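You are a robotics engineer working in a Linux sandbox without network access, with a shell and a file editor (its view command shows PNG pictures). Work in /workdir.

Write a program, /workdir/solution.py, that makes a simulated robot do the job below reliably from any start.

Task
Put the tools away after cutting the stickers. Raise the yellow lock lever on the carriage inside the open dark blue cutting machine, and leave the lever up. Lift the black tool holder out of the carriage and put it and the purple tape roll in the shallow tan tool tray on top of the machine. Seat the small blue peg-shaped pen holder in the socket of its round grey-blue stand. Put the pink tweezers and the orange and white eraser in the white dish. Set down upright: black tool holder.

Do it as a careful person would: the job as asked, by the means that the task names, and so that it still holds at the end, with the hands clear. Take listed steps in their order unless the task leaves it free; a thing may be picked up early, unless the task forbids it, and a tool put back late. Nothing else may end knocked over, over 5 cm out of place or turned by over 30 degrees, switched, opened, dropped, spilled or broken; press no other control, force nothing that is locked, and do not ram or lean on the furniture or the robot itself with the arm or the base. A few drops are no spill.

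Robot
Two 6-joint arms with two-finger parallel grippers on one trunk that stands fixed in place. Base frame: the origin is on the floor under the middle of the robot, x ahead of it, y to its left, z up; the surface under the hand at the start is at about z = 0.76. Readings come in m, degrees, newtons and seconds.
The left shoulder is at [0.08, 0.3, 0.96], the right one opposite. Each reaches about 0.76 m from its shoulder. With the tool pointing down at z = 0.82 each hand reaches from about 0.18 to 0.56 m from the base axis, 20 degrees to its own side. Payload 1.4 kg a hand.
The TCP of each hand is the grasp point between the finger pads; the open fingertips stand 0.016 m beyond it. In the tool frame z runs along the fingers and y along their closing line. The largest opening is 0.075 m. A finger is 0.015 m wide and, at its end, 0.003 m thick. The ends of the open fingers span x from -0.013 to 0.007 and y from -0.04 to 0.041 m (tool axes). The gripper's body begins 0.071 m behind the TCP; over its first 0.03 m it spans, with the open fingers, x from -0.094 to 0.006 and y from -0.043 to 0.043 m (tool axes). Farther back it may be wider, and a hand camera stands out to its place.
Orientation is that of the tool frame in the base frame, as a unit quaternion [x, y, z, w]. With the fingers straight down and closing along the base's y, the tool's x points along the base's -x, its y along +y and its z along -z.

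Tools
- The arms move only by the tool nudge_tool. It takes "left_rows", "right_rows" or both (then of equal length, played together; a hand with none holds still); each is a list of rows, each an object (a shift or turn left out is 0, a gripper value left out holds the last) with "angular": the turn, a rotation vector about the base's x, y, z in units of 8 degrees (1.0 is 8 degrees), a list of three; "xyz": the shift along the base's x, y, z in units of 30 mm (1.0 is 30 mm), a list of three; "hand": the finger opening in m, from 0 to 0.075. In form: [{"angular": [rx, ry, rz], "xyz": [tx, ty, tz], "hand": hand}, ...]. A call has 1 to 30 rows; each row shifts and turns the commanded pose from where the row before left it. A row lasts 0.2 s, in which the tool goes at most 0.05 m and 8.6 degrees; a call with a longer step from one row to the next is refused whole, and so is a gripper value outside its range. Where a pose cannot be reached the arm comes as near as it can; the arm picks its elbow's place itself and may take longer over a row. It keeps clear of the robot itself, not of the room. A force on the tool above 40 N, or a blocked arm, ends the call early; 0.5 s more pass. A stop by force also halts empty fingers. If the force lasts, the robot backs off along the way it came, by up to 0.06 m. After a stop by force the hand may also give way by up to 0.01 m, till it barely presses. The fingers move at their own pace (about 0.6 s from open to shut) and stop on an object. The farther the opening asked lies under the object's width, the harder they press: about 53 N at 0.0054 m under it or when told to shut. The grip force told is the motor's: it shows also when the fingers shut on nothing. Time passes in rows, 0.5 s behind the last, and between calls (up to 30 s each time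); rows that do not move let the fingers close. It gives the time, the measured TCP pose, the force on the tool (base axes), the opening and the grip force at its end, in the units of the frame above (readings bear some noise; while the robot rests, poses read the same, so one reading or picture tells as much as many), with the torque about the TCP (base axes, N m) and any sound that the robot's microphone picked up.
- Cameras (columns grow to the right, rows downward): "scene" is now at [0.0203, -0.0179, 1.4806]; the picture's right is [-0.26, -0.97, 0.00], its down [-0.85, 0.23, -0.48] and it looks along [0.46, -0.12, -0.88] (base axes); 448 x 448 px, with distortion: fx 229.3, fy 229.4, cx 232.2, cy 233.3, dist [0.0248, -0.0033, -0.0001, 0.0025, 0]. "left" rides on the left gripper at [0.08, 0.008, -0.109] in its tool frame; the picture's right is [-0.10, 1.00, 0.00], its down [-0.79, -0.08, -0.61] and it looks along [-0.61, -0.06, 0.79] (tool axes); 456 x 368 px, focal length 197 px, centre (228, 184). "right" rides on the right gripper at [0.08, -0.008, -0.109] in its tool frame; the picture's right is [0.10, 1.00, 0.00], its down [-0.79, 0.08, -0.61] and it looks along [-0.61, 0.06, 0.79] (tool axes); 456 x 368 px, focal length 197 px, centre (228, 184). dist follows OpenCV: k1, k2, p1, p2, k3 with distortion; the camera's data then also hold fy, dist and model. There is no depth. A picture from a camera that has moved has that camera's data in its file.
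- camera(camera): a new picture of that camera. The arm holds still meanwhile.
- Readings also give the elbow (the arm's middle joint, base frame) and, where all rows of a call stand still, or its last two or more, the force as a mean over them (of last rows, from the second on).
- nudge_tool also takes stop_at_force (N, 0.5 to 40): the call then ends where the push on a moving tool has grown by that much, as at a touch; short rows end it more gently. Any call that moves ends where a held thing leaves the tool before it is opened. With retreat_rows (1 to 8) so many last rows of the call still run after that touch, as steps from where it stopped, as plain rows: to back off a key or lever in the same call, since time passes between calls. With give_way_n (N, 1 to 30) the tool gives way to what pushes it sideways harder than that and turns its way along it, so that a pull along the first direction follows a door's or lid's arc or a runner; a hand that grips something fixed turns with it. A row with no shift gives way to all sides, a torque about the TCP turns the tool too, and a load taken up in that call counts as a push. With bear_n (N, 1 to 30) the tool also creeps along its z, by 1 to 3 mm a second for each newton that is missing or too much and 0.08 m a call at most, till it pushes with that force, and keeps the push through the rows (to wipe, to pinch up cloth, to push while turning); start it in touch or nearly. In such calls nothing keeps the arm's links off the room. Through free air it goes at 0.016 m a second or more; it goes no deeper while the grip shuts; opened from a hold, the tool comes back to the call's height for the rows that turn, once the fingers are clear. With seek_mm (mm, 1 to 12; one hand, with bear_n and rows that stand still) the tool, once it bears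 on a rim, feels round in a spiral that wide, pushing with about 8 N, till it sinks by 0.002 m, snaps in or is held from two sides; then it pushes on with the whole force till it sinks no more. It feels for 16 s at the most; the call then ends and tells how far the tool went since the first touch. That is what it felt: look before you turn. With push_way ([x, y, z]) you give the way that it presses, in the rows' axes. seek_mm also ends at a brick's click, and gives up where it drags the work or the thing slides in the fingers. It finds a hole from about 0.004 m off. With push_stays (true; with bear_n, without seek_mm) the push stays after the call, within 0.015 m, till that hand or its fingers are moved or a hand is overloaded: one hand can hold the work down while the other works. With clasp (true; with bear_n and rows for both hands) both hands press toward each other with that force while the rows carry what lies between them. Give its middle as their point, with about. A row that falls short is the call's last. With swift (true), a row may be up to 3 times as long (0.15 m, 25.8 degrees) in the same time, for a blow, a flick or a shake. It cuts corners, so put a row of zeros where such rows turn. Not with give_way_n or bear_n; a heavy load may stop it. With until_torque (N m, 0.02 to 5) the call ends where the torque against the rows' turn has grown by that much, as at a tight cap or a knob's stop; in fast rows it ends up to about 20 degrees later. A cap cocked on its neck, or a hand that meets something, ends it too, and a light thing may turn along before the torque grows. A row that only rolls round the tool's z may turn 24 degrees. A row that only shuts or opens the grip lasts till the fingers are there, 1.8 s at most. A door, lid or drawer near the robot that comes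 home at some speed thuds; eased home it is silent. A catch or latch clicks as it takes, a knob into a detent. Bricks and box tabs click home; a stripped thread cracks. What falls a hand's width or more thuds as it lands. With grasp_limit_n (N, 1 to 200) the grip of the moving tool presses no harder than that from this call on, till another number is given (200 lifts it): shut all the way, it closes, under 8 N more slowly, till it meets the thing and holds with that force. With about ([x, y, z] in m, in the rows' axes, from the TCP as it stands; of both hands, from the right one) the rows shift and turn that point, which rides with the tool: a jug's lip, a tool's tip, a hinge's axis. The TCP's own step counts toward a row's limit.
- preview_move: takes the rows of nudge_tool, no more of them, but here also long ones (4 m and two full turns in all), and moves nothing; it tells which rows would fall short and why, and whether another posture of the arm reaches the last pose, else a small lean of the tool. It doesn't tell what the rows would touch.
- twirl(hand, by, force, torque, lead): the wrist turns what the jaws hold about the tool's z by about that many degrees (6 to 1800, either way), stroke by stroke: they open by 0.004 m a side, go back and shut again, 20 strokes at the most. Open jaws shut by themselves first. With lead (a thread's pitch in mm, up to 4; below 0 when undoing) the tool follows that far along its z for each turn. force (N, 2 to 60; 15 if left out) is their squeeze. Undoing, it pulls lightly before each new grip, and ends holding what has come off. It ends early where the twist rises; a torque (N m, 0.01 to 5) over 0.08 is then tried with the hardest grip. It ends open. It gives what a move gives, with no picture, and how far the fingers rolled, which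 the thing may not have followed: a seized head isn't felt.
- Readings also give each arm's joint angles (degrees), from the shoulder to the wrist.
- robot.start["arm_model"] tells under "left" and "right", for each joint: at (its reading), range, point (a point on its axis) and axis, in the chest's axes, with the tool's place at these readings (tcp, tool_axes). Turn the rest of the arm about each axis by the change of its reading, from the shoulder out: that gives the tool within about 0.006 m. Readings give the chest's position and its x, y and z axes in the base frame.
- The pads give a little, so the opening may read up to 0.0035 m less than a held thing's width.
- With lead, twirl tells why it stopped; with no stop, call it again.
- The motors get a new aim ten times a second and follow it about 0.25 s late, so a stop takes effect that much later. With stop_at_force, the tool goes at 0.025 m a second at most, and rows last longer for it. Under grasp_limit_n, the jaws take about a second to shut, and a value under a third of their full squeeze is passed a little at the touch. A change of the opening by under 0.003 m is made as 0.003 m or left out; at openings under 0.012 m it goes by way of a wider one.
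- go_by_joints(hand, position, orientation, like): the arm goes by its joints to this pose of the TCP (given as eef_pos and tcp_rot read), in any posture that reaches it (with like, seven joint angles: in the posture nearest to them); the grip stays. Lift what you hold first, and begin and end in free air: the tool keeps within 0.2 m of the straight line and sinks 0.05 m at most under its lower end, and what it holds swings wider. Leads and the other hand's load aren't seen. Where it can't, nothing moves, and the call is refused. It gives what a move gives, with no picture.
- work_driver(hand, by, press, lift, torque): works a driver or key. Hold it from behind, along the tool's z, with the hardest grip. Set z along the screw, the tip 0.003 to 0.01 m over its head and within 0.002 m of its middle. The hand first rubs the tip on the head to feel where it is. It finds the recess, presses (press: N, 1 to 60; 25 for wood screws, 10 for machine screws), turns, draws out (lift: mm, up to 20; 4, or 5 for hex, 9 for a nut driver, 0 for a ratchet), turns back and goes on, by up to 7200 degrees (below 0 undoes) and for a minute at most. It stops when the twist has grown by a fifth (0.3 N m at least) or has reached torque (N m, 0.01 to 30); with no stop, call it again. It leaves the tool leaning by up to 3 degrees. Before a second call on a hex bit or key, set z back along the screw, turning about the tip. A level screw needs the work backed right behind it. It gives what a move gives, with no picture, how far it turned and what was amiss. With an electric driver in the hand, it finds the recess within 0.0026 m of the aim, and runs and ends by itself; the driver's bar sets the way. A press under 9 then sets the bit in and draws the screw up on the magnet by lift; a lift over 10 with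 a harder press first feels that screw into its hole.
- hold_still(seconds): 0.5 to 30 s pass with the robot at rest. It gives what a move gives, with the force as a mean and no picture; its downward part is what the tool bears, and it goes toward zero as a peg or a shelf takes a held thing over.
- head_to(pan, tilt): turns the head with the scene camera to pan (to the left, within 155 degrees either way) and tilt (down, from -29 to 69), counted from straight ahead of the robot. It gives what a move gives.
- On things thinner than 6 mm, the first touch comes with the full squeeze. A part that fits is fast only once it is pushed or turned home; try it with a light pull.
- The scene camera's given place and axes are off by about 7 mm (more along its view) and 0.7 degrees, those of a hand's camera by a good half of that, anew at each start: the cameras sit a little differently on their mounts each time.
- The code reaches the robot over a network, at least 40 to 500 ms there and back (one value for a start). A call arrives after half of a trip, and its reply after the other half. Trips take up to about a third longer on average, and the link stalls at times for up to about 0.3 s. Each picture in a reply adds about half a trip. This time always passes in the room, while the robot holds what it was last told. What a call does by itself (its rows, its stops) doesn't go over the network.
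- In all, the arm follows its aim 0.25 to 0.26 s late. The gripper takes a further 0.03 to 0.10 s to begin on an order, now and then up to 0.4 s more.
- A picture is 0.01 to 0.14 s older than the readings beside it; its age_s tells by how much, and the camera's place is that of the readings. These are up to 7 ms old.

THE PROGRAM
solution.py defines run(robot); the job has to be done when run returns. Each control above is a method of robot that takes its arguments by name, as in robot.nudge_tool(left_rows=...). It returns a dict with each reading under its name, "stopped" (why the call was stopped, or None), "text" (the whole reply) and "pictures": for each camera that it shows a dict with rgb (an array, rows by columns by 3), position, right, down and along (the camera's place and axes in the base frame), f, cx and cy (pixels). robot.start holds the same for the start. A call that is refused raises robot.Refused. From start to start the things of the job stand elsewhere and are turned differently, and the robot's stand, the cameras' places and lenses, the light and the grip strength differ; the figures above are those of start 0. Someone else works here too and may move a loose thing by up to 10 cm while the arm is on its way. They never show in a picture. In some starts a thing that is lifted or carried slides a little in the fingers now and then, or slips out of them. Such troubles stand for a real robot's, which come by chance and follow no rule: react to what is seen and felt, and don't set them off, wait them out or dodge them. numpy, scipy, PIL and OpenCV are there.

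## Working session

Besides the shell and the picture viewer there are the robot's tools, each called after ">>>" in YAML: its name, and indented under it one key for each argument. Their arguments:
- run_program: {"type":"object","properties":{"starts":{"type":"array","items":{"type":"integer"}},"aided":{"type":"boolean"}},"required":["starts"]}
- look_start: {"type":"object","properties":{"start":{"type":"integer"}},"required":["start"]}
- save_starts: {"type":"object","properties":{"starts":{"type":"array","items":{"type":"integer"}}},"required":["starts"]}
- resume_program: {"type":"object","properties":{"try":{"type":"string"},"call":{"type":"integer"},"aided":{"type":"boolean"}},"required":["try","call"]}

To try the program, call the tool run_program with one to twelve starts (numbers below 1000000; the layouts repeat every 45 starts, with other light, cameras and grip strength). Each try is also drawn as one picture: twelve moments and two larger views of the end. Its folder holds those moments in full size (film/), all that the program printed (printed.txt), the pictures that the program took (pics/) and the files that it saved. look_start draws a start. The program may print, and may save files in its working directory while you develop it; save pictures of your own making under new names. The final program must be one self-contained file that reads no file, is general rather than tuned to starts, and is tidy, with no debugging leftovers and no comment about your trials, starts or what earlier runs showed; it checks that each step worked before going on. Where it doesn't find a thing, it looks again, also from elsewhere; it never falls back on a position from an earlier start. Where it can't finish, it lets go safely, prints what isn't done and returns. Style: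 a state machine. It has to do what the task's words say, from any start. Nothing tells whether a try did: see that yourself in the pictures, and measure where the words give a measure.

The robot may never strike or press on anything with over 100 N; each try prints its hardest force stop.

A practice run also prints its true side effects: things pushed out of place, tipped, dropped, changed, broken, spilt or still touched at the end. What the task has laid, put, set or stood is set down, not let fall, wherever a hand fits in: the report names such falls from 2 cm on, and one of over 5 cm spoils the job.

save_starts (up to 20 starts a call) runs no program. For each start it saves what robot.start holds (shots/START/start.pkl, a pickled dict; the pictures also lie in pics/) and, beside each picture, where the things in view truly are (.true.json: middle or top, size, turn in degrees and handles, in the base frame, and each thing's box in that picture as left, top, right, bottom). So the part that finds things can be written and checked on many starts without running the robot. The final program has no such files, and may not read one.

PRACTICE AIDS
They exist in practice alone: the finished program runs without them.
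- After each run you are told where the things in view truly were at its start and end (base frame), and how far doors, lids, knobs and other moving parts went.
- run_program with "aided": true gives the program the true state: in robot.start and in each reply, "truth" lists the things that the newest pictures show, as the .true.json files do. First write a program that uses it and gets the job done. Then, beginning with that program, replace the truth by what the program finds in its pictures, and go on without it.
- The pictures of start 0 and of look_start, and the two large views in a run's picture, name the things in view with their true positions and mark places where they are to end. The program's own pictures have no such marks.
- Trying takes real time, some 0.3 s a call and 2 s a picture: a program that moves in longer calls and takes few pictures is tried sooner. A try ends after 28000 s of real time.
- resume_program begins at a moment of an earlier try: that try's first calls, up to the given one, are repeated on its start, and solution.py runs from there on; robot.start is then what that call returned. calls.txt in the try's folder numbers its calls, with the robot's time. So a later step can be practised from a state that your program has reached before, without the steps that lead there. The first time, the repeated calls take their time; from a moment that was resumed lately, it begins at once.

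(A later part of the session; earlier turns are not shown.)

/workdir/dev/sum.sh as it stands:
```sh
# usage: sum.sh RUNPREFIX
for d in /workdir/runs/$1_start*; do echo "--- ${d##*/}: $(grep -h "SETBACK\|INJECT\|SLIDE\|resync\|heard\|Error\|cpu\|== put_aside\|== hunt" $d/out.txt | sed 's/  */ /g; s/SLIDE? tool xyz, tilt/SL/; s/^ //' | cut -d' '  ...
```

>>> run_program:
  starts: [56,57,58,59,60,61,62,63,64,65,66,67]
  aided: true

```text
start 56: the program ran to its end; ended at 409 s after 191 calls; force stops 0; side effects: none; picture: runs/035_start56/film.png
truly, at the start (base frame, m): washi tape middle [0.432, 0.402, 0.767], turned 132.0 degrees; plotter tool tray top [0.653, 0.1, 0.886], turned -90.0 degrees; holder lock lever middle [0.578, -0.004, 0.84], turned to 0.0 degrees (shut 0.0, open 75.0); contour holder middle [0.579, 0.01, 0.829], turned -90.0 degrees; pen holder middle [0.254, 0.317, 0.785], turned 101.0 degrees; holder stand top [0.34, 0.1, 0.764], turned -90.0 degrees; craft tweezers middle [0.269, -0.184, 0.761], turned -100.0 degrees; sorting dish middle [0.414, -0.403, 0.781], turned -159.0 degrees; eraser middle [0.25, -0.288, 0.766], turned -166.0 degrees; tweezer leg middle [0.271, -0.177, 0.765], turned to -0.0 degrees (shut 0.0, open 3.0); holder stand middle [0.34, 0.1, 0.775], turned -90.0 degrees; start key middle [0.621, -0.14, 0.91], slid to -0.0 (shut 0.0, open 0.002); notebook cover middle [0.612, -0.458, 0.772], turned to -0.0 degrees (shut 0.0, open 180.0); flowered notebook middle [0.612, -0.458, 0.765], turned -104.0 degrees; feed key middle [0.621, -0.098, 0.91], slid to -0.0 (shut 0.0, open 0.002); plotter control panel middle [0.653, -0.126, 0.911], turned to 12.0 degrees (shut 12.0, open 62.0)
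truly, at the end (base frame, m): washi tape middle [0.654, 0.07, 0.893], turned 132.0 degrees; plotter tool tray top [0.653, 0.1, 0.886], turned -90.0 degrees; holder lock lever middle [0.588, -0.019, 0.84], turned to 75.0 degrees (shut 0.0, open 75.0); contour holder middle [0.651, 0.17, 0.911], turned -127.0 degrees; pen holder middle [0.339, 0.101, 0.789], turned 150.0 degrees; holder stand top [0.339, 0.1, 0.764], turned -89.0 degrees; craft tweezers middle [0.432, -0.382, 0.793], turned -149.0 degrees; sorting dish middle [0.414, -0.402, 0.781], turned -160.0 degrees; eraser middle [0.42, -0.411, 0.777], turned -153.0 degrees; tweezer leg middle [0.437, -0.379, 0.799], turned to -0.0 degrees (shut 0.0, open 3.0); data lead connector middle [0.557, 0.564, 0.764], turned 117.0 degrees
truly, parts that move: holder lock lever turns from 0 (shut) to 75 (open) degrees: 0 at the start, 0 to 75 on the way, 75 at the end; tweezer leg turns from 0 (shut) to 3 (open) degrees: -0 at the start, -0 to -0 on the way, -0 at the end; start key slides from 0 (shut) to 2 (open) mm: -0 at the start, -0 to -0 on the way, -0 at the end; notebook cover turns from 0 (shut) to 180 (open) degrees: -0 at the start, -0 to -0 on the way, -0 at the end; feed key slides from 0 (shut) to 2 (open) mm: -0 at the start, -0 to -0 on the way, -0 at the end; plotter control panel turns from 12 (shut) to 62 (open) degrees: 12 at the start, 12 to 12 on the way, 12 at the end; plotter front cover turns from 0 (shut) to 120 (open) degrees: 119.6 at the start, 119.6 to 119.6 on the way, 119.6 at the end; power key slides from 0 (shut) to 2 (open) mm: -0 at the start, -0 to -0 on the way, -0 at the end

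start 57: the program ran to its end; ended at 640 s after 286 calls; force stops 0; side effects: none; picture: runs/035_start57/film.png
truly, at the start (base frame, m): washi tape middle [0.553, 0.5, 0.767], turned -46.0 degrees; plotter tool tray top [0.803, 0.15, 0.886], turned -90.0 degrees; holder lock lever middle [0.728, 0.046, 0.84], turned to 0.0 degrees (shut 0.0, open 75.0); contour holder middle [0.729, 0.06, 0.829], turned -90.0 degrees; pen holder middle [0.416, 0.201, 0.785], turned -162.0 degrees; holder stand top [0.49, 0.15, 0.764], turned -90.0 degrees; craft tweezers middle [0.457, -0.084, 0.761], turned 103.0 degrees; sorting dish middle [0.49, -0.385, 0.781], turned 164.0 degrees; eraser middle [0.468, -0.243, 0.766], turned -47.0 degrees; holder stand middle [0.49, 0.15, 0.775], turned -90.0 degrees; tweezer leg middle [0.459, -0.092, 0.765], turned to -0.0 degrees (shut 0.0, open 3.0); plotter front cover middle [0.596, 0.05, 0.783], turned to 119.6 degrees (shut 0.0, open 120.0); notebook cover middle [0.762, -0.408, 0.772], turned to -0.0 degrees (shut 0.0, open 180.0); flowered notebook middle [0.762, -0.408, 0.765], turned -104.0 degrees; plotter carriage middle [0.751, 0.059, 0.837], slid to 0.09 (shut -0.052, open 0.252)
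truly, at the end (base frame, m): washi tape middle [0.796, 0.123, 0.893], turned -45.0 degrees; plotter tool tray top [0.803, 0.15, 0.886], turned -90.0 degrees; holder lock lever middle [0.738, 0.034, 0.84], turned to 75.0 degrees (shut 0.0, open 75.0); contour holder middle [0.777, 0.219, 0.911], turned -75.0 degrees; pen holder middle [0.488, 0.15, 0.789], turned -162.0 degrees; holder stand top [0.488, 0.15, 0.764], turned -89.0 degrees; craft tweezers middle [0.463, -0.377, 0.793], turned 16.0 degrees; sorting dish middle [0.49, -0.385, 0.781], turned 163.0 degrees; eraser middle [0.497, -0.396, 0.777], turned 30.0 degrees; tweezer leg middle [0.458, -0.379, 0.799], turned to -0.0 degrees (shut 0.0, open 3.0)
truly, parts that move: holder lock lever turns from 0 (shut) to 75 (open) degrees: 0 at the start, 0 to 75 on the way, 75 at the end; tweezer leg turns from 0 (shut) to 3 (open) degrees: -0 at the start, -0 to 1.1 on the way, -0 at the end; plotter front cover turns from 0 (shut) to 120 (open) degrees: 119.6 at the start, 119.6 to 119.6 on the way, 119.6 at the end; notebook cover turns from 0 (shut) to 180 (open) degrees: -0 at the start, -0 to -0 on the way, -0 at the end; plotter carriage slides from -52 (shut) to 252 (open) mm: 90 at the start, 87.9 to 90.8 on the way, 87.9 at the end; plotter control panel turns from 12 (shut) to 62 (open) degrees: 12 at the start, 12 to 12 on the way, 12 at the end; power key slides from 0 (shut) to 2 (open) mm: -0 at the start, -0 to -0 on the way, -0 at the end
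Setback: the lock lever is not yet at its stop
Setback: the left arm can't reach there

start 58: the program ran to its end; ended at 400 s after 194 calls; force stops 0; side effects: none; picture: runs/035_start58/film.png
truly, at the start (base frame, m): washi tape middle [0.424, 0.402, 0.767], turned -107.0 degrees; plotter tool tray top [0.753, 0.1, 0.886], turned -90.0 degrees; holder lock lever middle [0.678, -0.004, 0.84], turned to 0.0 degrees (shut 0.0, open 75.0); contour holder middle [0.679, 0.01, 0.829], turned -90.0 degrees; pen holder middle [0.519, 0.323, 0.785], turned 24.0 degrees; holder stand top [0.44, 0.1, 0.764], turned -90.0 degrees; craft tweezers middle [0.374, -0.13, 0.761], turned -135.0 degrees; sorting dish middle [0.508, -0.298, 0.781], turned 109.0 degrees; eraser middle [0.379, -0.224, 0.766], turned -77.0 degrees; tweezer leg middle [0.379, -0.125, 0.765], turned to -0.0 degrees (shut 0.0, open 3.0); holder stand middle [0.44, 0.1, 0.775], turned -90.0 degrees; plotter front cover middle [0.546, 0.0, 0.783], turned to 119.6 degrees (shut 0.0, open 120.0); start key middle [0.721, -0.14, 0.91], slid to -0.0 (shut 0.0, open 0.002); notebook cover middle [0.712, -0.458, 0.772], turned to -0.0 degrees (shut 0.0, open 180.0); feed key middle [0.721, -0.098, 0.91], slid to -0.0 (shut 0.0, open 0.002); data lead connector middle [0.657, 0.564, 0.764], turned 117.0 degrees
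truly, at the end (base frame, m): washi tape middle [0.75, 0.072, 0.893], turned -122.0 degrees; plotter tool tray top [0.753, 0.1, 0.886], turned -90.0 degrees; holder lock lever middle [0.688, -0.017, 0.84], turned to 75.0 degrees (shut 0.0, open 75.0); contour holder middle [0.749, 0.17, 0.911], turned -99.0 degrees; pen holder middle [0.442, 0.099, 0.789], turned 34.0 degrees; holder stand top [0.442, 0.099, 0.764], turned -89.0 degrees; craft tweezers middle [0.479, -0.294, 0.794], turned -151.0 degrees; sorting dish middle [0.508, -0.298, 0.781], turned 109.0 degrees; eraser middle [0.513, -0.309, 0.777], turned -156.0 degrees
truly, parts that move: holder lock lever turns from 0 (shut) to 75 (open) degrees: 0 at the start, 0 to 75 on the way, 75 at the end; tweezer leg turns from 0 (shut) to 3 (open) degrees: -0 at the start, -0 to 0.9 on the way, -0 at the end; plotter front cover turns from 0 (shut) to 120 (open) degrees: 119.6 at the start, 119.6 to 119.6 on the way, 119.6 at the end; start key slides from 0 (shut) to 2 (open) mm: -0 at the start, -0 to -0 on the way, -0 at the end; notebook cover turns from 0 (shut) to 180 (open) degrees: -0 at the start, -0 to -0 on the way, -0 at the end; feed key slides from 0 (shut) to 2 (open) mm: -0 at the start, -0 to -0 on the way, -0 at the end; plotter control panel turns from 12 (shut) to 62 (open) degrees: 12 at the start, 12 to 12 on the way, 12 at the end; plotter carriage slides from -52 (shut) to 252 (open) mm: 90 at the start, 89.3 to 90.2 on the way, 89.3 at the end

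start 59: the program ran to its end; ended at 450 s after 210 calls; force stops 0; side effects: none; picture: runs/035_start59/film.png
truly, at the start (base frame, m): washi tape middle [0.629, 0.372, 0.767], turned -125.0 degrees; plotter tool tray top [0.753, 0.1, 0.886], turned -90.0 degrees; holder lock lever middle [0.678, -0.004, 0.84], turned to 0.0 degrees (shut 0.0, open 75.0); contour holder middle [0.679, 0.01, 0.829], turned -90.0 degrees; pen holder middle [0.364, 0.292, 0.785], turned 90.0 degrees; holder stand top [0.44, 0.1, 0.764], turned -90.0 degrees; craft tweezers middle [0.374, -0.096, 0.761], turned -117.0 degrees; sorting dish middle [0.546, -0.387, 0.781], turned 178.0 degrees; eraser middle [0.446, -0.222, 0.766], turned 149.0 degrees; tweezer leg middle [0.378, -0.089, 0.765], turned to -0.0 degrees (shut 0.0, open 3.0); plotter front cover middle [0.546, 0.0, 0.783], turned to 119.6 degrees (shut 0.0, open 120.0); data lead connector middle [0.657, 0.564, 0.764], turned 117.0 degrees; start key middle [0.721, -0.14, 0.91], slid to -0.0 (shut 0.0, open 0.002); notebook cover middle [0.712, -0.458, 0.772], turned to -0.0 degrees (shut 0.0, open 180.0); feed key middle [0.721, -0.098, 0.91], slid to -0.0 (shut 0.0, open 0.002); plotter control panel middle [0.753, -0.126, 0.911], turned to 12.0 degrees (shut 12.0, open 62.0)
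truly, at the end (base frame, m): washi tape middle [0.752, 0.07, 0.893], turned -115.0 degrees; plotter tool tray top [0.753, 0.1, 0.886], turned -90.0 degrees; holder lock lever middle [0.688, -0.019, 0.84], turned to 75.0 degrees (shut 0.0, open 75.0); contour holder middle [0.749, 0.17, 0.911], turned -97.0 degrees; pen holder middle [0.44, 0.098, 0.789], turned 121.0 degrees; holder stand top [0.439, 0.098, 0.764], turned -90.0 degrees; craft tweezers middle [0.514, -0.384, 0.792], turned -161.0 degrees; sorting dish middle [0.546, -0.387, 0.781], turned 178.0 degrees; eraser middle [0.551, -0.401, 0.778], turned -151.0 degrees; tweezer leg middle [0.522, -0.382, 0.793], turned to -0.0 degrees (shut 0.0, open 3.0)
truly, parts that move: holder lock lever turns from 0 (shut) to 75 (open) degrees: 0 at the start, 0 to 75 on the way, 75 at the end; tweezer leg turns from 0 (shut) to 3 (open) degrees: -0 at the start, -0 to 0.2 on the way, -0 at the end; plotter front cover turns from 0 (shut) to 120 (open) degrees: 119.6 at the start, 119.6 to 119.6 on the way, 119.6 at the end; start key slides from 0 (shut) to 2 (open) mm: -0 at the start, -0 to -0 on the way, -0 at the end; notebook cover turns from 0 (shut) to 180 (open) degrees: -0 at the start, -0 to -0 on the way, -0 at the end; feed key slides from 0 (shut) to 2 (open) mm: -0 at the start, -0 to -0 on the way, -0 at the end; plotter control panel turns from 12 (shut) to 62 (open) degrees: 12 at the start, 12 to 12 on the way, 12 at the end; home key slides from 0 (shut) to 2 (open) mm: -0 at the start, -0 to -0 on the way, -0 at the end

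start 60: the program ran to its end; ended at 396 s after 198 calls; force stops 0; side effects: none; picture: runs/035_start60/film.png
truly, at the start (base frame, m): washi tape middle [0.418, 0.26, 0.767], turned -15.0 degrees; plotter tool tray top [0.753, 0.1, 0.886], turned -90.0 degrees; holder lock lever middle [0.678, -0.004, 0.84], turned to 0.0 degrees (shut 0.0, open 75.0); contour holder middle [0.679, 0.01, 0.829], turned -90.0 degrees; pen holder middle [0.419, 0.174, 0.785], turned -138.0 degrees; holder stand top [0.44, 0.1, 0.764], turned -90.0 degrees; craft tweezers middle [0.414, -0.245, 0.761], turned 180.0 degrees; sorting dish middle [0.524, -0.405, 0.781], turned 96.0 degrees; eraser middle [0.4, -0.374, 0.766], turned -32.0 degrees; tweezer leg middle [0.422, -0.245, 0.765], turned to -0.0 degrees (shut 0.0, open 3.0); holder stand middle [0.44, 0.1, 0.775], turned -90.0 degrees; plotter front cover middle [0.546, 0.0, 0.783], turned to 119.6 degrees (shut 0.0, open 120.0); notebook cover middle [0.712, -0.458, 0.772], turned to -0.0 degrees (shut 0.0, open 180.0); feed key middle [0.721, -0.098, 0.91], slid to -0.0 (shut 0.0, open 0.002); data lead connector middle [0.657, 0.564, 0.764], turned 117.0 degrees; plotter control panel middle [0.753, -0.126, 0.911], turned to 12.0 degrees (shut 12.0, open 62.0)
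truly, at the end (base frame, m): washi tape middle [0.751, 0.072, 0.893], turned -39.0 degrees; plotter tool tray top [0.753, 0.1, 0.886], turned -90.0 degrees; holder lock lever middle [0.688, -0.019, 0.84], turned to 74.7 degrees (shut 0.0, open 75.0); contour holder middle [0.749, 0.168, 0.911], turned -88.0 degrees; pen holder middle [0.443, 0.099, 0.789], turned -138.0 degrees; holder stand top [0.442, 0.099, 0.764], turned -89.0 degrees; craft tweezers middle [0.492, -0.398, 0.792], turned -168.0 degrees; sorting dish middle [0.524, -0.405, 0.781], turned 96.0 degrees; eraser middle [0.531, -0.415, 0.777], turned 32.0 degrees; tweezer leg middle [0.5, -0.396, 0.793], turned to -0.0 degrees (shut 0.0, open 3.0)
truly, parts that move: holder lock lever turns from 0 (shut) to 75 (open) degrees: 0 at the start, 0 to 75 on the way, 74.7 at the end; tweezer leg turns from 0 (shut) to 3 (open) degrees: -0 at the start, -0 to -0 on the way, -0 at the end; plotter front cover turns from 0 (shut) to 120 (open) degrees: 119.6 at the start, 119.6 to 119.6 on the way, 119.6 at the end; notebook cover turns from 0 (shut) to 180 (open) degrees: -0 at the start, -0 to -0 on the way, -0 at the end; feed key slides from 0 (shut) to 2 (open) mm: -0 at the start, -0 to -0 on the way, -0 at the end; plotter control panel turns from 12 (shut) to 62 (open) degrees: 12 at the start, 12 to 12 on the way, 12 at the end; plotter carriage slides from -52 (shut) to 252 (open) mm: 90 at the start, 90 to 91.3 on the way, 91.1 at the end; home key slides from 0 (shut) to 2 (open) mm: -0 at the start, -0 to -0 on the way, -0 at the end

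start 61: the program ran to its end; ended at 400 s after 215 calls; force stops 0; side effects: none; picture: runs/035_start61/film.png
truly, at the start (base frame, m): washi tape middle [0.524, 0.27, 0.767], turned 84.0 degrees; plotter tool tray top [0.703, 0.05, 0.886], turned -90.0 degrees; holder lock lever middle [0.628, -0.054, 0.84], turned to 0.0 degrees (shut 0.0, open 75.0); contour holder middle [0.629, -0.04, 0.829], turned -90.0 degrees; pen holder middle [0.294, 0.217, 0.785], turned -7.0 degrees; holder stand top [0.39, 0.05, 0.764], turned -90.0 degrees; craft tweezers middle [0.328, -0.159, 0.761], turned -64.0 degrees; sorting dish middle [0.49, -0.402, 0.781], turned -4.0 degrees; eraser middle [0.273, -0.416, 0.766], turned 88.0 degrees; tweezer leg middle [0.324, -0.153, 0.765], turned to -0.0 degrees (shut 0.0, open 3.0); holder stand middle [0.39, 0.05, 0.775], turned -90.0 degrees; plotter front cover middle [0.496, -0.05, 0.783], turned to 119.6 degrees (shut 0.0, open 120.0); data lead connector middle [0.607, 0.514, 0.764], turned 117.0 degrees; data lead middle [0.685, 0.419, 0.763]; plotter control panel middle [0.703, -0.176, 0.911], turned to 12.0 degrees (shut 12.0, open 62.0); notebook cover middle [0.662, -0.508, 0.772], turned to -0.0 degrees (shut 0.0, open 180.0)
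truly, at the end (base frame, m): washi tape middle [0.7, 0.02, 0.893], turned 90.0 degrees; plotter tool tray top [0.703, 0.05, 0.886], turned -90.0 degrees; holder lock lever middle [0.638, -0.069, 0.84], turned to 75.0 degrees (shut 0.0, open 75.0); contour holder middle [0.699, 0.118, 0.911], turned -97.0 degrees; pen holder middle [0.387, 0.051, 0.789], turned 23.0 degrees; holder stand top [0.388, 0.051, 0.764], turned -88.0 degrees; sorting dish middle [0.489, -0.402, 0.781], turned -2.0 degrees; eraser middle [0.497, -0.416, 0.778], turned -149.0 degrees; tweezer leg middle [0.457, -0.409, 0.799], turned to -0.0 degrees (shut 0.0, open 3.0)
truly, parts that move: holder lock lever turns from 0 (shut) to 75 (open) degrees: 0 at the start, 0 to 75 on the way, 75 at the end; tweezer leg turns from 0 (shut) to 3 (open) degrees: -0 at the start, -0 to -0 on the way, -0 at the end; plotter front cover turns from 0 (shut) to 120 (open) degrees: 119.6 at the start, 119.6 to 119.6 on the way, 119.6 at the end; plotter control panel turns from 12 (shut) to 62 (open) degrees: 12 at the start, 12 to 12 on the way, 12 at the end; notebook cover turns from 0 (shut) to 180 (open) degrees: -0 at the start, -0 to -0 on the way, -0 at the end; plotter carriage slides from -52 (shut) to 252 (open) mm: 90 at the start, 90 to 91.7 on the way, 91.7 at the end; power key slides from 0 (shut) to 2 (open) mm: -0 at the start, -0 to -0 on the way, -0 at the end; home key slides from 0 (shut) to 2 (open) mm: -0 at the start, -0 to -0 on the way, -0 at the end

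start 62: the program ran to its end; ended at 483 s after 194 calls; force stops 0; side effects: none; picture: runs/035_start62/film.png
truly, at the start (base frame, m): washi tape middle [0.286, 0.305, 0.767], turned -145.0 degrees; plotter tool tray top [0.653, 0.1, 0.886], turned -90.0 degrees; holder lock lever middle [0.578, -0.004, 0.84], turned to 0.0 degrees (shut 0.0, open 75.0); contour holder middle [0.579, 0.01, 0.829], turned -90.0 degrees; pen holder middle [0.382, 0.339, 0.785], turned -173.0 degrees; holder stand top [0.34, 0.1, 0.764], turned -90.0 degrees; craft tweezers middle [0.344, -0.096, 0.761], turned -103.0 degrees; sorting dish middle [0.397, -0.311, 0.781], turned -178.0 degrees; eraser middle [0.289, -0.322, 0.766], turned -41.0 degrees; holder stand middle [0.34, 0.1, 0.775], turned -90.0 degrees; tweezer leg middle [0.346, -0.088, 0.765], turned to -0.0 degrees (shut 0.0, open 3.0); start key middle [0.621, -0.14, 0.91], slid to -0.0 (shut 0.0, open 0.002); notebook cover middle [0.612, -0.458, 0.772], turned to -0.0 degrees (shut 0.0, open 180.0); flowered notebook middle [0.612, -0.458, 0.765], turned -104.0 degrees; feed key middle [0.621, -0.098, 0.91], slid to -0.0 (shut 0.0, open 0.002); plotter control panel middle [0.653, -0.126, 0.911], turned to 12.0 degrees (shut 12.0, open 62.0)
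truly, at the end (base frame, m): washi tape middle [0.651, 0.071, 0.893], turned -117.0 degrees; plotter tool tray top [0.653, 0.1, 0.886], turned -90.0 degrees; holder lock lever middle [0.588, -0.018, 0.84], turned to 75.0 degrees (shut 0.0, open 75.0); contour holder middle [0.648, 0.17, 0.911], turned -127.0 degrees; pen holder middle [0.342, 0.1, 0.789], turned -153.0 degrees; holder stand top [0.341, 0.1, 0.764], turned -89.0 degrees; craft tweezers middle [0.365, -0.307, 0.793], turned -160.0 degrees; sorting dish middle [0.397, -0.311, 0.781], turned -178.0 degrees; eraser middle [0.405, -0.319, 0.777], turned 41.0 degrees; tweezer leg middle [0.373, -0.304, 0.795], turned to -0.0 degrees (shut 0.0, open 3.0)
truly, parts that move: holder lock lever turns from 0 (shut) to 75 (open) degrees: 0 at the start, 0 to 75 on the way, 75 at the end; tweezer leg turns from 0 (shut) to 3 (open) degrees: -0 at the start, -0 to 0.1 on the way, -0 at the end; start key slides from 0 (shut) to 2 (open) mm: -0 at the start, -0 to -0 on the way, -0 at the end; notebook cover turns from 0 (shut) to 180 (open) degrees: -0 at the start, -0 to -0 on the way, -0 at the end; feed key slides from 0 (shut) to 2 (open) mm: -0 at the start, -0 to -0 on the way, -0 at the end; plotter control panel turns from 12 (shut) to 62 (open) degrees: 12 at the start, 12 to 12 on the way, 12 at the end; plotter front cover turns from 0 (shut) to 120 (open) degrees: 119.6 at the start, 119.6 to 119.6 on the way, 119.6 at the end; power key slides from 0 (shut) to 2 (open) mm: -0 at the start, -0 to -0 on the way, -0 at the end

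start 63: the program ran to its end; ended at 403 s after 196 calls; force stops 0; side effects: none; picture: runs/035_start63/film.png
truly, at the start (base frame, m): washi tape middle [0.451, 0.355, 0.767], turned -14.0 degrees; plotter tool tray top [0.703, 0.05, 0.886], turned -90.0 degrees; holder lock lever middle [0.628, -0.054, 0.84], turned to 0.0 degrees (shut 0.0, open 75.0); contour holder middle [0.629, -0.04, 0.829], turned -90.0 degrees; pen holder middle [0.303, 0.14, 0.785], turned 81.0 degrees; holder stand top [0.39, 0.05, 0.764], turned -90.0 degrees; craft tweezers middle [0.337, -0.174, 0.761], turned -108.0 degrees; sorting dish middle [0.468, -0.358, 0.781], turned -93.0 degrees; eraser middle [0.291, -0.329, 0.766], turned 170.0 degrees; tweezer leg middle [0.339, -0.167, 0.765], turned to -0.0 degrees (shut 0.0, open 3.0); holder stand middle [0.39, 0.05, 0.775], turned -90.0 degrees; plotter front cover middle [0.496, -0.05, 0.783], turned to 119.6 degrees (shut 0.0, open 120.0); data lead connector middle [0.607, 0.514, 0.764], turned 117.0 degrees; plotter control panel middle [0.703, -0.176, 0.911], turned to 12.0 degrees (shut 12.0, open 62.0); data lead middle [0.685, 0.419, 0.763]; notebook cover middle [0.662, -0.508, 0.772], turned to -0.0 degrees (shut 0.0, open 180.0)
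truly, at the end (base frame, m): washi tape middle [0.701, 0.017, 0.893], turned 0.0 degrees; plotter tool tray top [0.703, 0.05, 0.886], turned -90.0 degrees; holder lock lever middle [0.638, -0.068, 0.84], turned to 75.0 degrees (shut 0.0, open 75.0); contour holder middle [0.704, 0.119, 0.911], turned -86.0 degrees; pen holder middle [0.391, 0.049, 0.789], turned 101.0 degrees; holder stand top [0.391, 0.049, 0.764], turned -90.0 degrees; craft tweezers middle [0.44, -0.362, 0.794], turned -139.0 degrees; sorting dish middle [0.468, -0.358, 0.781], turned -93.0 degrees; eraser middle [0.473, -0.362, 0.775], turned -131.0 degrees; tweezer leg middle [0.447, -0.357, 0.796], turned to -0.0 degrees (shut 0.0, open 3.0)
truly, parts that move: holder lock lever turns from 0 (shut) to 75 (open) degrees: 0 at the start, 0 to 75 on the way, 75 at the end; tweezer leg turns from 0 (shut) to 3 (open) degrees: -0 at the start, -0 to -0 on the way, -0 at the end; plotter front cover turns from 0 (shut) to 120 (open) degrees: 119.6 at the start, 119.6 to 119.6 on the way, 119.6 at the end; plotter control panel turns from 12 (shut) to 62 (open) degrees: 12 at the start, 12 to 12 on the way, 12 at the end; notebook cover turns from 0 (shut) to 180 (open) degrees: -0 at the start, -0 to -0 on the way, -0 at the end; plotter carriage slides from -52 (shut) to 252 (open) mm: 90 at the start, 89.9 to 90.4 on the way, 89.9 at the end; power key slides from 0 (shut) to 2 (open) mm: -0 at the start, -0 to -0 on the way, -0 at the end; home key slides from 0 (shut) to 2 (open) mm: -0 at the start, -0 to -0 on the way, -0 at the end

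start 64: the program ran to its end; ended at 397 s after 200 calls; force stops 0; side effects: none; picture: runs/035_start64/film.png
truly, at the start (base frame, m): washi tape middle [0.608, 0.346, 0.767], turned 149.0 degrees; plotter tool tray top [0.753, 0.1, 0.886], turned -90.0 degrees; holder lock lever middle [0.678, -0.004, 0.84], turned to 0.0 degrees (shut 0.0, open 75.0); contour holder middle [0.679, 0.01, 0.829], turned -90.0 degrees; pen holder middle [0.423, 0.307, 0.785], turned -22.0 degrees; holder stand top [0.44, 0.1, 0.764], turned -90.0 degrees; craft tweezers middle [0.363, -0.071, 0.761], turned -31.0 degrees; sorting dish middle [0.512, -0.316, 0.781], turned -117.0 degrees; eraser middle [0.435, -0.422, 0.766], turned 173.0 degrees; tweezer leg middle [0.356, -0.067, 0.765], turned to -0.0 degrees (shut 0.0, open 3.0); plotter front cover middle [0.546, 0.0, 0.783], turned to 119.6 degrees (shut 0.0, open 120.0); notebook cover middle [0.712, -0.458, 0.772], turned to -0.0 degrees (shut 0.0, open 180.0); feed key middle [0.721, -0.098, 0.91], slid to -0.0 (shut 0.0, open 0.002); plotter control panel middle [0.753, -0.126, 0.911], turned to 12.0 degrees (shut 12.0, open 62.0); holder stand middle [0.44, 0.1, 0.775], turned -90.0 degrees; blank card middle [0.665, 0.765, 0.761], its own corners [[0.574, 0.825, 0.76], [0.578, 0.698, 0.76], [0.756, 0.705, 0.76], [0.752, 0.832, 0.76]], 100% lying open
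truly, at the end (base frame, m): washi tape middle [0.751, 0.073, 0.893], turned 160.0 degrees; plotter tool tray top [0.753, 0.1, 0.886], turned -90.0 degrees; holder lock lever middle [0.687, -0.021, 0.84], turned to 70.8 degrees (shut 0.0, open 75.0); contour holder middle [0.752, 0.169, 0.911], turned -99.0 degrees; pen holder middle [0.442, 0.1, 0.789], turned -12.0 degrees; holder stand top [0.441, 0.1, 0.764], turned -89.0 degrees; craft tweezers middle [0.501, -0.339, 0.795], turned 26.0 degrees; sorting dish middle [0.512, -0.316, 0.781], turned -117.0 degrees; eraser middle [0.504, -0.308, 0.778], turned -149.0 degrees; tweezer leg middle [0.493, -0.339, 0.796], turned to -0.0 degrees (shut 0.0, open 3.0)
truly, parts that move: holder lock lever turns from 0 (shut) to 75 (open) degrees: 0 at the start, 0 to 75 on the way, 70.8 at the end; tweezer leg turns from 0 (shut) to 3 (open) degrees: -0 at the start, -0 to 1.4 on the way, -0 at the end; plotter front cover turns from 0 (shut) to 120 (open) degrees: 119.6 at the start, 119.6 to 119.6 on the way, 119.6 at the end; notebook cover turns from 0 (shut) to 180 (open) degrees: -0 at the start, -0 to -0 on the way, -0 at the end; feed key slides from 0 (shut) to 2 (open) mm: -0 at the start, -0 to -0 on the way, -0 at the end; plotter control panel turns from 12 (shut) to 62 (open) degrees: 12 at the start, 12 to 12 on the way, 12 at the end; plotter carriage slides from -52 (shut) to 252 (open) mm: 90 at the start, 90 to 93.6 on the way, 93.5 at the end; home key slides from 0 (shut) to 2 (open) mm: -0 at the start, -0 to -0 on the way, -0 at the end

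start 65: the program ran to its end; ended at 444 s after 226 calls; force stops 0; side effects: none; picture: runs/035_start65/film.png
truly, at the start (base frame, m): washi tape middle [0.432, 0.42, 0.767], turned -72.0 degrees; plotter tool tray top [0.803, 0.15, 0.886], turned -90.0 degrees; holder lock lever middle [0.728, 0.046, 0.84], turned to 0.0 degrees (shut 0.0, open 75.0); contour holder middle [0.729, 0.06, 0.829], turned -90.0 degrees; pen holder middle [0.545, 0.306, 0.785], turned -159.0 degrees; holder stand top [0.49, 0.15, 0.764], turned -90.0 degrees; craft tweezers middle [0.417, -0.184, 0.761], turned 141.0 degrees; sorting dish middle [0.563, -0.393, 0.781], turned -64.0 degrees; eraser middle [0.434, -0.342, 0.766], turned -129.0 degrees; tweezer leg middle [0.423, -0.189, 0.765], turned to -0.0 degrees (shut 0.0, open 3.0); notebook cover middle [0.762, -0.408, 0.772], turned to -0.0 degrees (shut 0.0, open 180.0); flowered notebook middle [0.762, -0.408, 0.765], turned -104.0 degrees; data lead connector middle [0.707, 0.614, 0.764], turned 117.0 degrees; plotter front cover middle [0.596, 0.05, 0.783], turned to 119.6 degrees (shut 0.0, open 120.0); start key middle [0.771, -0.09, 0.91], slid to -0.0 (shut 0.0, open 0.002); holder stand middle [0.49, 0.15, 0.775], turned -90.0 degrees
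truly, at the end (base frame, m): washi tape middle [0.798, 0.123, 0.893], turned -71.0 degrees; plotter tool tray top [0.803, 0.15, 0.886], turned -90.0 degrees; holder lock lever middle [0.738, 0.033, 0.84], turned to 75.0 degrees (shut 0.0, open 75.0); contour holder middle [0.792, 0.22, 0.911], turned -88.0 degrees; pen holder middle [0.493, 0.147, 0.789], turned -139.0 degrees; holder stand top [0.492, 0.147, 0.764], turned -89.0 degrees; craft tweezers middle [0.575, -0.368, 0.795], turned -154.0 degrees; sorting dish middle [0.563, -0.393, 0.781], turned -63.0 degrees; eraser middle [0.569, -0.406, 0.778], turned -153.0 degrees
truly, parts that move: holder lock lever turns from 0 (shut) to 75 (open) degrees: 0 at the start, 0 to 75 on the way, 75 at the end; tweezer leg turns from 0 (shut) to 3 (open) degrees: -0 at the start, -0 to -0 on the way, -0 at the end; notebook cover turns from 0 (shut) to 180 (open) degrees: -0 at the start, -0 to -0 on the way, -0 at the end; plotter front cover turns from 0 (shut) to 120 (open) degrees: 119.6 at the start, 119.6 to 119.6 on the way, 119.6 at the end; start key slides from 0 (shut) to 2 (open) mm: -0 at the start, -0 to -0 on the way, -0 at the end; plotter carriage slides from -52 (shut) to 252 (open) mm: 90 at the start, 89.7 to 90.2 on the way, 89.7 at the end; plotter control panel turns from 12 (shut) to 62 (open) degrees: 12 at the start, 12 to 12 on the way, 12 at the end; power key slides from 0 (shut) to 2 (open) mm: -0 at the start, -0 to -0 on the way, -0 at the end
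Setback: the fingers did not get the tweezers

start 66: the program ran to its end; ended at 374 s after 192 calls; force stops 0; side effects: none; picture: runs/035_start66/film.png
truly, at the start (base frame, m): washi tape middle [0.514, 0.432, 0.767], turned 53.0 degrees; plotter tool tray top [0.653, 0.2, 0.886], turned -90.0 degrees; contour holder middle [0.579, 0.11, 0.829], turned -90.0 degrees; pen holder middle [0.252, 0.291, 0.785], turned -155.0 degrees; holder stand top [0.34, 0.2, 0.764], turned -90.0 degrees; craft tweezers middle [0.266, -0.228, 0.761], turned -13.0 degrees; sorting dish middle [0.407, -0.232, 0.781], turned 74.0 degrees; eraser middle [0.327, -0.372, 0.766], turned 49.0 degrees; tweezer leg middle [0.258, -0.226, 0.765], turned to -0.0 degrees (shut 0.0, open 3.0); notebook cover middle [0.612, -0.358, 0.772], turned to -0.0 degrees (shut 0.0, open 180.0); flowered notebook middle [0.612, -0.358, 0.765], turned -104.0 degrees; data lead connector middle [0.557, 0.664, 0.764], turned 117.0 degrees; home key middle [0.621, -0.082, 0.91], slid to -0.0 (shut 0.0, open 0.002); start key middle [0.621, -0.04, 0.91], slid to -0.0 (shut 0.0, open 0.002); data lead middle [0.635, 0.569, 0.763]; plotter control panel middle [0.653, -0.026, 0.911], turned to 12.0 degrees (shut 12.0, open 62.0)
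truly, at the end (base frame, m): washi tape middle [0.654, 0.17, 0.893], turned 63.0 degrees; plotter tool tray top [0.653, 0.2, 0.886], turned -90.0 degrees; holder lock lever middle [0.588, 0.08, 0.84], turned to 75.0 degrees (shut 0.0, open 75.0); contour holder middle [0.654, 0.269, 0.911], turned -127.0 degrees; pen holder middle [0.34, 0.199, 0.789], turned -145.0 degrees; holder stand top [0.34, 0.2, 0.764], turned -90.0 degrees; craft tweezers middle [0.396, -0.203, 0.793], turned 78.0 degrees; sorting dish middle [0.407, -0.232, 0.781], turned 73.0 degrees; eraser middle [0.419, -0.237, 0.777], turned 68.0 degrees; small parcel middle [0.57, -0.62, 0.78], turned -85.0 degrees; tweezer leg middle [0.395, -0.212, 0.795], turned to -0.0 degrees (shut 0.0, open 3.0)
truly, parts that move: tweezer leg turns from 0 (shut) to 3 (open) degrees: -0 at the start, -0 to -0 on the way, -0 at the end; notebook cover turns from 0 (shut) to 180 (open) degrees: -0 at the start, -0 to -0 on the way, -0 at the end; home key slides from 0 (shut) to 2 (open) mm: -0 at the start, -0 to -0 on the way, -0 at the end; start key slides from 0 (shut) to 2 (open) mm: -0 at the start, -0 to -0 on the way, -0 at the end; plotter control panel turns from 12 (shut) to 62 (open) degrees: 12 at the start, 12 to 12 on the way, 12 at the end; feed key slides from 0 (shut) to 2 (open) mm: -0 at the start, -0 to -0 on the way, -0 at the end; plotter carriage slides from -52 (shut) to 252 (open) mm: 90 at the start, 90 to 92.3 on the way, 92.1 at the end; power key slides from 0 (shut) to 2 (open) mm: -0 at the start, -0 to -0 on the way, -0 at the end

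start 67: the program ran to its end; ended at 390 s after 198 calls; force stops 0; side effects: none; picture: runs/035_start67/film.png
truly, at the start (base frame, m): washi tape middle [0.418, 0.355, 0.767], turned -103.0 degrees; plotter tool tray top [0.803, 0.15, 0.886], turned -90.0 degrees; holder lock lever middle [0.728, 0.046, 0.84], turned to 0.0 degrees (shut 0.0, open 75.0); contour holder middle [0.729, 0.06, 0.829], turned -90.0 degrees; pen holder middle [0.487, 0.399, 0.785], turned 151.0 degrees; holder stand top [0.49, 0.15, 0.764], turned -90.0 degrees; craft tweezers middle [0.452, -0.093, 0.761], turned -21.0 degrees; sorting dish middle [0.457, -0.222, 0.781], turned 21.0 degrees; eraser middle [0.451, -0.344, 0.766], turned 175.0 degrees; holder stand middle [0.49, 0.15, 0.775], turned -90.0 degrees; tweezer leg middle [0.445, -0.09, 0.765], turned to -0.0 degrees (shut 0.0, open 3.0); plotter front cover middle [0.596, 0.05, 0.783], turned to 119.6 degrees (shut 0.0, open 120.0); notebook cover middle [0.762, -0.408, 0.772], turned to -0.0 degrees (shut 0.0, open 180.0); flowered notebook middle [0.762, -0.408, 0.765], turned -104.0 degrees; plotter carriage middle [0.751, 0.059, 0.837], slid to 0.09 (shut -0.052, open 0.252)
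truly, at the end (base frame, m): washi tape middle [0.799, 0.121, 0.893], turned -94.0 degrees; plotter tool tray top [0.803, 0.15, 0.886], turned -90.0 degrees; holder lock lever middle [0.738, 0.032, 0.84], turned to 75.0 degrees (shut 0.0, open 75.0); contour holder middle [0.794, 0.218, 0.911], turned -89.0 degrees; pen holder middle [0.492, 0.148, 0.789], turned 150.0 degrees; holder stand top [0.491, 0.148, 0.764], turned -89.0 degrees; craft tweezers middle [0.448, -0.248, 0.795], turned 24.0 degrees; sorting dish middle [0.457, -0.222, 0.781], turned 21.0 degrees; eraser middle [0.45, -0.212, 0.777], turned -147.0 degrees
truly, parts that move: holder lock lever turns from 0 (shut) to 75 (open) degrees: 0 at the start, 0 to 75 on the way, 75 at the end; tweezer leg turns from 0 (shut) to 3 (open) degrees: -0 at the start, -0 to -0 on the way, -0 at the end; plotter front cover turns from 0 (shut) to 120 (open) degrees: 119.6 at the start, 119.6 to 119.6 on the way, 119.6 at the end; notebook cover turns from 0 (shut) to 180 (open) degrees: -0 at the start, -0 to -0 on the way, -0 at the end; plotter carriage slides from -52 (shut) to 252 (open) mm: 90 at the start, 90 to 90.3 on the way, 90.1 at the end; plotter control panel turns from 12 (shut) to 62 (open) degrees: 12 at the start, 12 to 12 on the way, 12 at the end; power key slides from 0 (shut) to 2 (open) mm: -0 at the start, -0 to -0 on the way, -0 at the end; feed key slides from 0 (shut) to 2 (open) mm: -0 at the start, -0 to -0 on the way, -0 at the end
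```

```bash
cd /workdir; bash dev/sum.sh 035; awk '$1<=75' runs/035_start64/out.txt | cut -c1-150 | tail -62
```

```text
--- 035_start56: 29 heard : click;191 cpu 36;
--- 035_start57: 38 SETBACK the lock lever is not yet at its stop;63 heard : click;83 SETBACK the left arm can't reach there;84 == put_aside black tool holder;155 SL [-1.4 2.6 -0.9 -0.5] w 44.5;286 cpu 40;
--- 035_start58: 26 heard : click;182 SL [ 7.2 -0.3 -2.9 -0.1] w 21.3;194 cpu 29;
--- 035_start59: 31 heard : click;197 SL [ 9.2 -0.1 -3.7 -0.1] w 21.4;210 cpu 30;
--- 035_start60: 29 heard : click;198 cpu 29;
--- 035_start61: 31 heard : click;201 SL [ 6.8 1. -4.5 11.6] w 21.1;215 cpu 31;
--- 035_start62: 29 heard : click;194 cpu 41;
--- 035_start63: 31 heard : click;196 cpu 30;
--- 035_start64: 31 heard : click;185 SL [ 8. 1.4 -3.3 -0.1] w 21.4;200 cpu 28;
--- 035_start65: 32 heard : click;159 SETBACK the fingers did not get the tweezers;211 SL [ 6.1 -1.1 -3.6 -0.1] w 21.5;226 cpu 29;
--- 035_start66: 31 heard : click;192 cpu 28;
--- 035_start67: 28 heard : click;198 cpu 28;
 10   26 poke left -20/64
 12   36   travelled -30/46 [-164.5  105.  1000. ] [-0.2 -0.2 -0.4  1.7 -1.1 -0.3]
 13   36   look left True 0.97 207 [ 1.1  1.2  0.3 12.1 -7.4 -4.5]
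 14   40   travelled -20/64 [-86.5  14.9 905. ] [ 0.   0.1  0.  -1.  -0.8  0.8]
 15   40   look left True 1.00 213 [-0.1 -0.2 -0.4 -1.1 -0.8 -0.8]
 18   46   look left True 0.91 242 [-0.1 -0.1 -0.2 -1.5 -2.4 -0. ]
 18   46   carriage 0.65 32 0.6
 18   46 lever angle 0 [-0.   0.   0.8]
 20   50   look left True 0.91 239 [-0.1 -0.1 -0.2  0.3 -1.   0.1]
 20   50   carriage 0.63 24 0.8
 25   55   look left True 0.90 209 [ 0.  -0.  -0.1 -0.2 -0.7 -0.1]
 25   55   carriage 0.58 22 0.6
 31   66   heard : click
 33   69   look left True 0.91 243 [ 0.1  0.1 -0.  -0.9 -0.4 -1.7]
 33   69   carriage 0.64 29 -2.3
 33   69 lever angle 70 [-0.1  0.   0.8]
 33   69 == choose lever
 33   69 == approach black tool holder
 33   69 plan left 8:-0/62
 33   69 == extract black tool holder
 34   73   travelled -0/62 [-54.3   7.7 872.2] [-0.1 -0.1 -0.2  1.  -1.3  2. ]
 36   75   look left True 0.94 266 [ 0.  -0.  -0.1  0.5 -0.4  0.1]
 36   75   carriage 0.62 28 -3.7
 38   78   look left True 0.94 256 [ 0.  -0.1 -0.2 -0.8 -1.7  0.4]
 38   78   carriage 0.58 21 -3.4
 43   84   look left True 0.93 237 [ 0.  -0.1  0.   0.  -0.1  0.2]
 46   88   closing [-0.  -0.  -0.1  0.1  0.2  0.2]
 47   89   closed 16.6 [-0.2 -0.   0.2  0.6  0.3  0.4]
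 48   92   lifted [ 0.1  0.2 -0.2 -0.3  0.3 20.8]
 49   96 == carry black tool holder
 50  100   travelled -10/62 [ 52.  173.3 979.2] [ 0.2 -0.  -0.1 -0.3 -1.3  0.8]
 51  100   load err [-0.1  3.5 -0.2] tilt est 0.2 true 0 w 16.6
 51  100   look left True 1.00 73 [-0.4 -0.1  0.   0.8 -2.6 -0.1]
 51  100 == set_down black tool holder
 53  103   load err [ 0.7  1.6 -0.2] tilt est 0.7 true 1 w 16.6
 53  103   look left True 0.99 110 [-0.1 -0.1 -0.1  0.4 -0.9  0.6]
 55  106   sink [-0.2 -0.2  0.1  1.3 -0.4  2.5]
 56  108   sink [-0.3 -1.1  0.2  3.1 -0.5  6.1]
 60  114 == check black tool holder
 61  117   travelled -15/46 [-113.5  219.2 1031. ] [-0.3 -0.4  0.1  0.1 -0.6  2.1]
 63  120   look left True 0.80 118 [-0.2  0.2  0.1 -0.7  0.9  0.4]
 63  120   holder fit 0.85 0.53
 63  120 doubtful []
 63  120 == survey black tool holder
 67  129   saw dish 0.97 [-170 -317  780] hd 0  err [-3.  -0.5]
 67  129   saw stand 0.84 [-238  101  775] hd 0  err [0.8 0.8]
 67  129   saw tape roll 0.85 [-70 344 768] hd 0  err [ 0.7 -2. ]
 67  129   saw eraser 0.71 [-242 -425  766] hd 171  err [ 2.  -2.8]
 67  129   saw tweezers 0.68 [-319  -71  763] hd -36  err [-2.7  0.1]
 67  129   saw pen holder 0.83 [-259  306  785] hd 0  err [-3.2 -1. ]
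 67  129 == choose black tool holder
 67  129 == approach tape roll
 68  139   travelled -15/34 [-128.3  359.5  930. ] [ 0.  -0.4 -0.1  2.2 -0.  -0.1]
 69  139   look left True 0.97 134 [-0.1  0.   0.4  0.1 -0.   0.7]
 69  139   saw tape roll 0.99* [-71 345 768] hd -0  err [-0.  -0.7]
 69  139 plan left 11:-30/50
 70  142   travelled -30/50 [-89.5 348.2 837.6] [ 0.2 -0.1  0.2  1.   0.4  1. ]
 71  142   look left True 0.90 92 [-0.1 -0.  -0.1  0.2 -2.2  1.8]
 71  142   saw tape roll 1.00* [-71 345 768] hd -0  err [-0.4 -0.5]
 71  142 == grasp tape roll
 74  145   look left False 0.47 40 [0. 0. 0. 0. 0. 0.]
 74  145   saw tape roll 1.00* [-71 346 767] hd 0  err [-0.2 -0.1]
```

```bash
cd /workdir; cat dev/tail.py | head -150
```

```text
# ---- development only
import pickle as _pickle, time as _time
np.set_printoptions(precision=1, suppress=True, linewidth=170)
_R = None
NAMES = {HOLDER:'contour holder',TAPE:'washi tape',PEN:'pen holder',TWEEZERS:'craft tweezers',ERASER:'eraser',STAND:'holder stand',DISH:'sorting dish'}
class _Rec:
    def __init__(s, robot):
        s._r=robot; s.start=robot.start; s.Refused=robot.Refused; s.L=[('start',{},robot.start)]; s.truth={}; s.t=0; s.M=None; s.old=[]
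        import os
        if os.path.exists('/workdir/dev/replay.txt'):
            r,n=open('/workdir/dev/replay.txt').read().split(); s.old=_pickle.load(open(f'/workdir/runs/{r}/log.pkl','rb'))[:int(n)+1]; s.start=s.old[0][2]; s.L=[s.old[0]]
        s.note(s.start); s.out=open('out.txt','w'); s.job=None
    def note(s,o):
        s.fresh=[]
        for t in o.get('truth',[]) or []:
            if 'centre' in t or 'centre' not in s.truth.get(t['name'],{}): s.truth[t['name']]=t; s.fresh.append(t['name'])
        h=s.truth.get('craft plotter')
        if h and 'centre' in h and s.M is None:
            a=np.radians(h['yaw']+90); s.M=frame(yawed(h['yaw']+90),np.array([*h['centre'][:2],0])-yawed(h['yaw']+90)@[.032,0,0])
    def fault(s,n,kw):
        import os,json
        if 'faults' not in s.__dict__:
            F=json.load(open('/workdir/dev/faults.json')) if os.path.exists('/workdir/dev/faults.json') else {}
            s.faults=dict(F.get(os.getcwd().split('start')[-1].split('/')[0],F.get('any',{})))
        a=s.job and s.job.arm
        if n=='nudge_tool' and a and a.load and a.load.kind.name in s.faults:
            k=a.load.kind.name; s.faults[k]-=1
            if s.faults[k]<=0:
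                R=kw[a.side+'_rows']; R=R[:max(1,int(round(len(R)*(1+s.faults.pop(k)))))]
                s._r.nudge_tool(**{a.side+'_rows':R})
                s._r.nudge_tool(**{a.side+'_rows':[{'hand':min(.075,a.opening+.02)},{},{}]}); o=s._r.nudge_tool(**{a.side+'_rows':[{'hand':0.},{},{},{}]})
                trace('INJECT drop',k,apply(a.base,o[a.side+'_eef_pos'])*1e3); o['stopped']='dropped'
                return o
        return getattr(s._r,n)(**kw)
    def __getattr__(s,n):
        def f(**kw):
            if len(s.L)<len(s.old):
                assert s.old[len(s.L)][0]==n,(len(s.L),n,s.old[len(s.L)][0]); o=s.old[len(s.L)][2]
                if isinstance(o,str): s.L.append((n,kw,o)); raise s.Refused(o)
            else:
                try: o=s.fault(n,kw)
                except s.Refused as e: s.L.append((n,kw,str(e))); raise
            s.L.append((n,kw,o)); s.note(o); s.t=o.get('t',s.t)
            if 'heard' in o.get('text',''): trace('  heard',o['text'].split('heard')[1][:60].strip())
            if n=='camera' and s.job and s.job.arm and s.job.arm.side==kw['camera']:
                a=s.job.arm; o['est']=dict(mount=a.mount,load=a.load and (a.load.kind.name,a.load.pose),cast=a.cast,pose=a.pose,opening=a.opening)
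                if a.load and NAMES[a.load.kind] in s.fresh and s.M is not None:
                    t=s.truth[NAMES[a.load.kind]]; P=a.pose@a.load.pose; e=Sighting(a.load.kind,P,0,0).middle-apply(inverse(s.M),t['centre'])
                    trace('  load err',e*1e3,'tilt est %.1f true'%np.degrees(np.arccos(min(1,P[2,2]))),t['tilt'],'w %.1f'%(a.opening*1e3))
            return o
        return f
def trace(*a):
    if _R: print('%3d %4.0f'%(len(_R.L)-1,_R.t),*a,file=_R.out,flush=True)
def note_look(a,p):
    if _R and 'est' in _R.L[-1][2]: _R.L[-1][2]['est'].update(pose=a.pose,sure=p.sure,load=a.load and (a.load.kind.name,a.load.pose))
def note_move(a):
    if _R and a.load and NAMES[a.load.kind] in _R.fresh and _R.M is not None and 'centre' in _R.truth[NAMES[a.load.kind]]:
        t=_R.truth[NAMES[a.load.kind]]; P=a.pose@a.load.pose; e=np.r_[a.pose[:3,:3].T@(apply(inverse(_R.M),t['centre'])-Sighting(a.load.kind,P,0,0).middle)*1e3,t['tilt']-np.degrees(np.arccos(min(1,P[2,2])))]
        if abs(e-getattr(a.load,"was",0)).max()>6: trace('  SLIDE? tool xyz, tilt',e,'w %.1f'%(a.opening*1e3))
        a.load.was=e
def fmt(a,b): return twist_between(a,b)*([1/DEG]*3+[1e3]*3)
def describe(P):
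    z=P[:3,2]; h=np.degrees(np.arctan2(-P[0,1],P[1,1])); l=np.degrees(np.arctan2(z[:2]@[np.cos(h*DEG),np.sin(h*DEG)],-z[2])); return '%.0f/%.0f'%(h,l)+('/r%.0f'%np.degrees(np.arcsin(P[2,1])) if abs(P[2,1])>.05 else '')
def trace_thing(job,s):
    t=_R.truth.get(NAMES[s.kind]) if _R else None; e=''
    if t and _R.M is not None and ('centre' in t or 'top' in t): e='err %s'%((s.middle-apply(inverse(_R.M),t.get('centre',t.get('top'))))[:2]*1e3)
    trace('  saw',s.kind.name,'%.2f'%s.score+'*'*s.exact,np.round(s.middle*1e3).astype(int),'hd %.0f'%heading_of(s.pose),'' if s.upright else 'LYING',e)
def drill(job,name,count,seed=0):
    import os
    kind=[k for k in CHORES if k.name==name][0]; rng=np.random.default_rng(int(os.getcwd().split('start')[-1].split('/')[0])+seed)
    real=job.choose; left=[count]; home=[]
    if kind is not HOLDER: job.done={LEVER,*CHORES}-{kind}
    def topple():
        job.chore=kind; job.done.discard(kind); job.tries.clear(); job.failures.clear(); left[0]-=1; th=job.things[kind]
        for _ in range(300):
            if kind is HOLDER:
                p=np.array([(-.03,rng.uniform(-.05,.1),.792),(rng.uniform(-.19,-.07),rng.uniform(-.05,.2),COVER_TOP),(rng.uniform(-.19,-.07),rng.uniform(-.05,.2),COVER_TOP),(.07,rng.uniform(.03,.17),TRAY_FLOOR)][rng.integers(4)]); break
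            p=(home[0]+yawed(rng.uniform(0,360))@[rng.uniform(.02,.09),0,0])*[1,1,0]+TABLE*UP
            if -.335<p[0] and (p[0]<-.24 or abs(p[1])>.27+.038*(p[0]>-.1)) and all(apart(p,o.middle)>.045+o.kind.radius for o in job.things.values() if o.kind is not kind): break
        plan=None
        while plan is None:
            T=frame(turn(yawed(rng.uniform(0,360))@[rng.uniform(18,30)*DEG,0,0]),p+rng.uniform(.008,.025)*UP)@frame(yawed(np.arange(0,360,10)))
            plan=plan_grasp(job.arms,th,PEG_GRIPS,(T,np.zeros(36)),job.obstacles(),job.obstacles(),[])
        job.plan=plan; job.use(plan.arm,th.middle); job.travel(raised(job.arm,job.grasp_pose(),.06)); job.arm.look()
        if th.in_sleeve: job.extract()
        else:
            job.arm.fingers(.04); job.arm.glide(job.grasp_pose(),speed=.04); job.arm.look(); job.arm.settle(job.grasp_pose()); job.close_on_thing(); job.arm.glide(moved(job.arm.pose,.045*UP),speed=.03)
        job.hover((T,np.zeros(36))); job.arm.glide(job.release,speed=.04); job.arm.load=None; job.arm.fingers(.06); job.arm.retreat(withdrawn(job.arm.pose,.05),.06)
        trace('INJECT topple',p*1e3); job.lose(kind,p)
        return job.survey
    def choose():
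        if kind in job.things and not home: home.append(job.things[kind].middle)
        if kind is HOLDER:
            job.done|=set(CHORES)-{kind}
            if LEVER not in job.done: return real()
        if left[0] and kind in job.things and (kind in job.done or left[0]==count and job.things[kind].upright):
            if kind is PEN and kind in job.done:
                s=job.things[STAND].pose[:3,3]; job.things[PEN]=Sighting(PEN,frame(origin=s+4*MM*UP),TABLE+4*MM,1,True)
            return topple
        return real()
    job.choose=choose; job.run()
def run(robot):
    global _R
    _R=_Rec(robot); t0=_time.process_time()
    try:
        _R.job=Job(_R)
        import json,os
        F=json.load(open('/workdir/dev/faults.json'))
        if 'drill' in F: drill(_R.job,*F['drill'])
        else: _R.job.run()
    except Exception:
        import traceback; trace(traceback.format_exc()); raise
    finally:
        trace('cpu %.0f'%(_time.process_time()-t0))
        if _R.M is not None:
            for k,n in NAMES.items():
                t=_R.truth.get(n,{})
                if 'centre' in t: trace('last',n,np.round(apply(inverse(_R.M),t['centre'])*1e3),t.get('tilt'))
        _pickle.dump(_R.L,open('log.pkl','wb'))
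```

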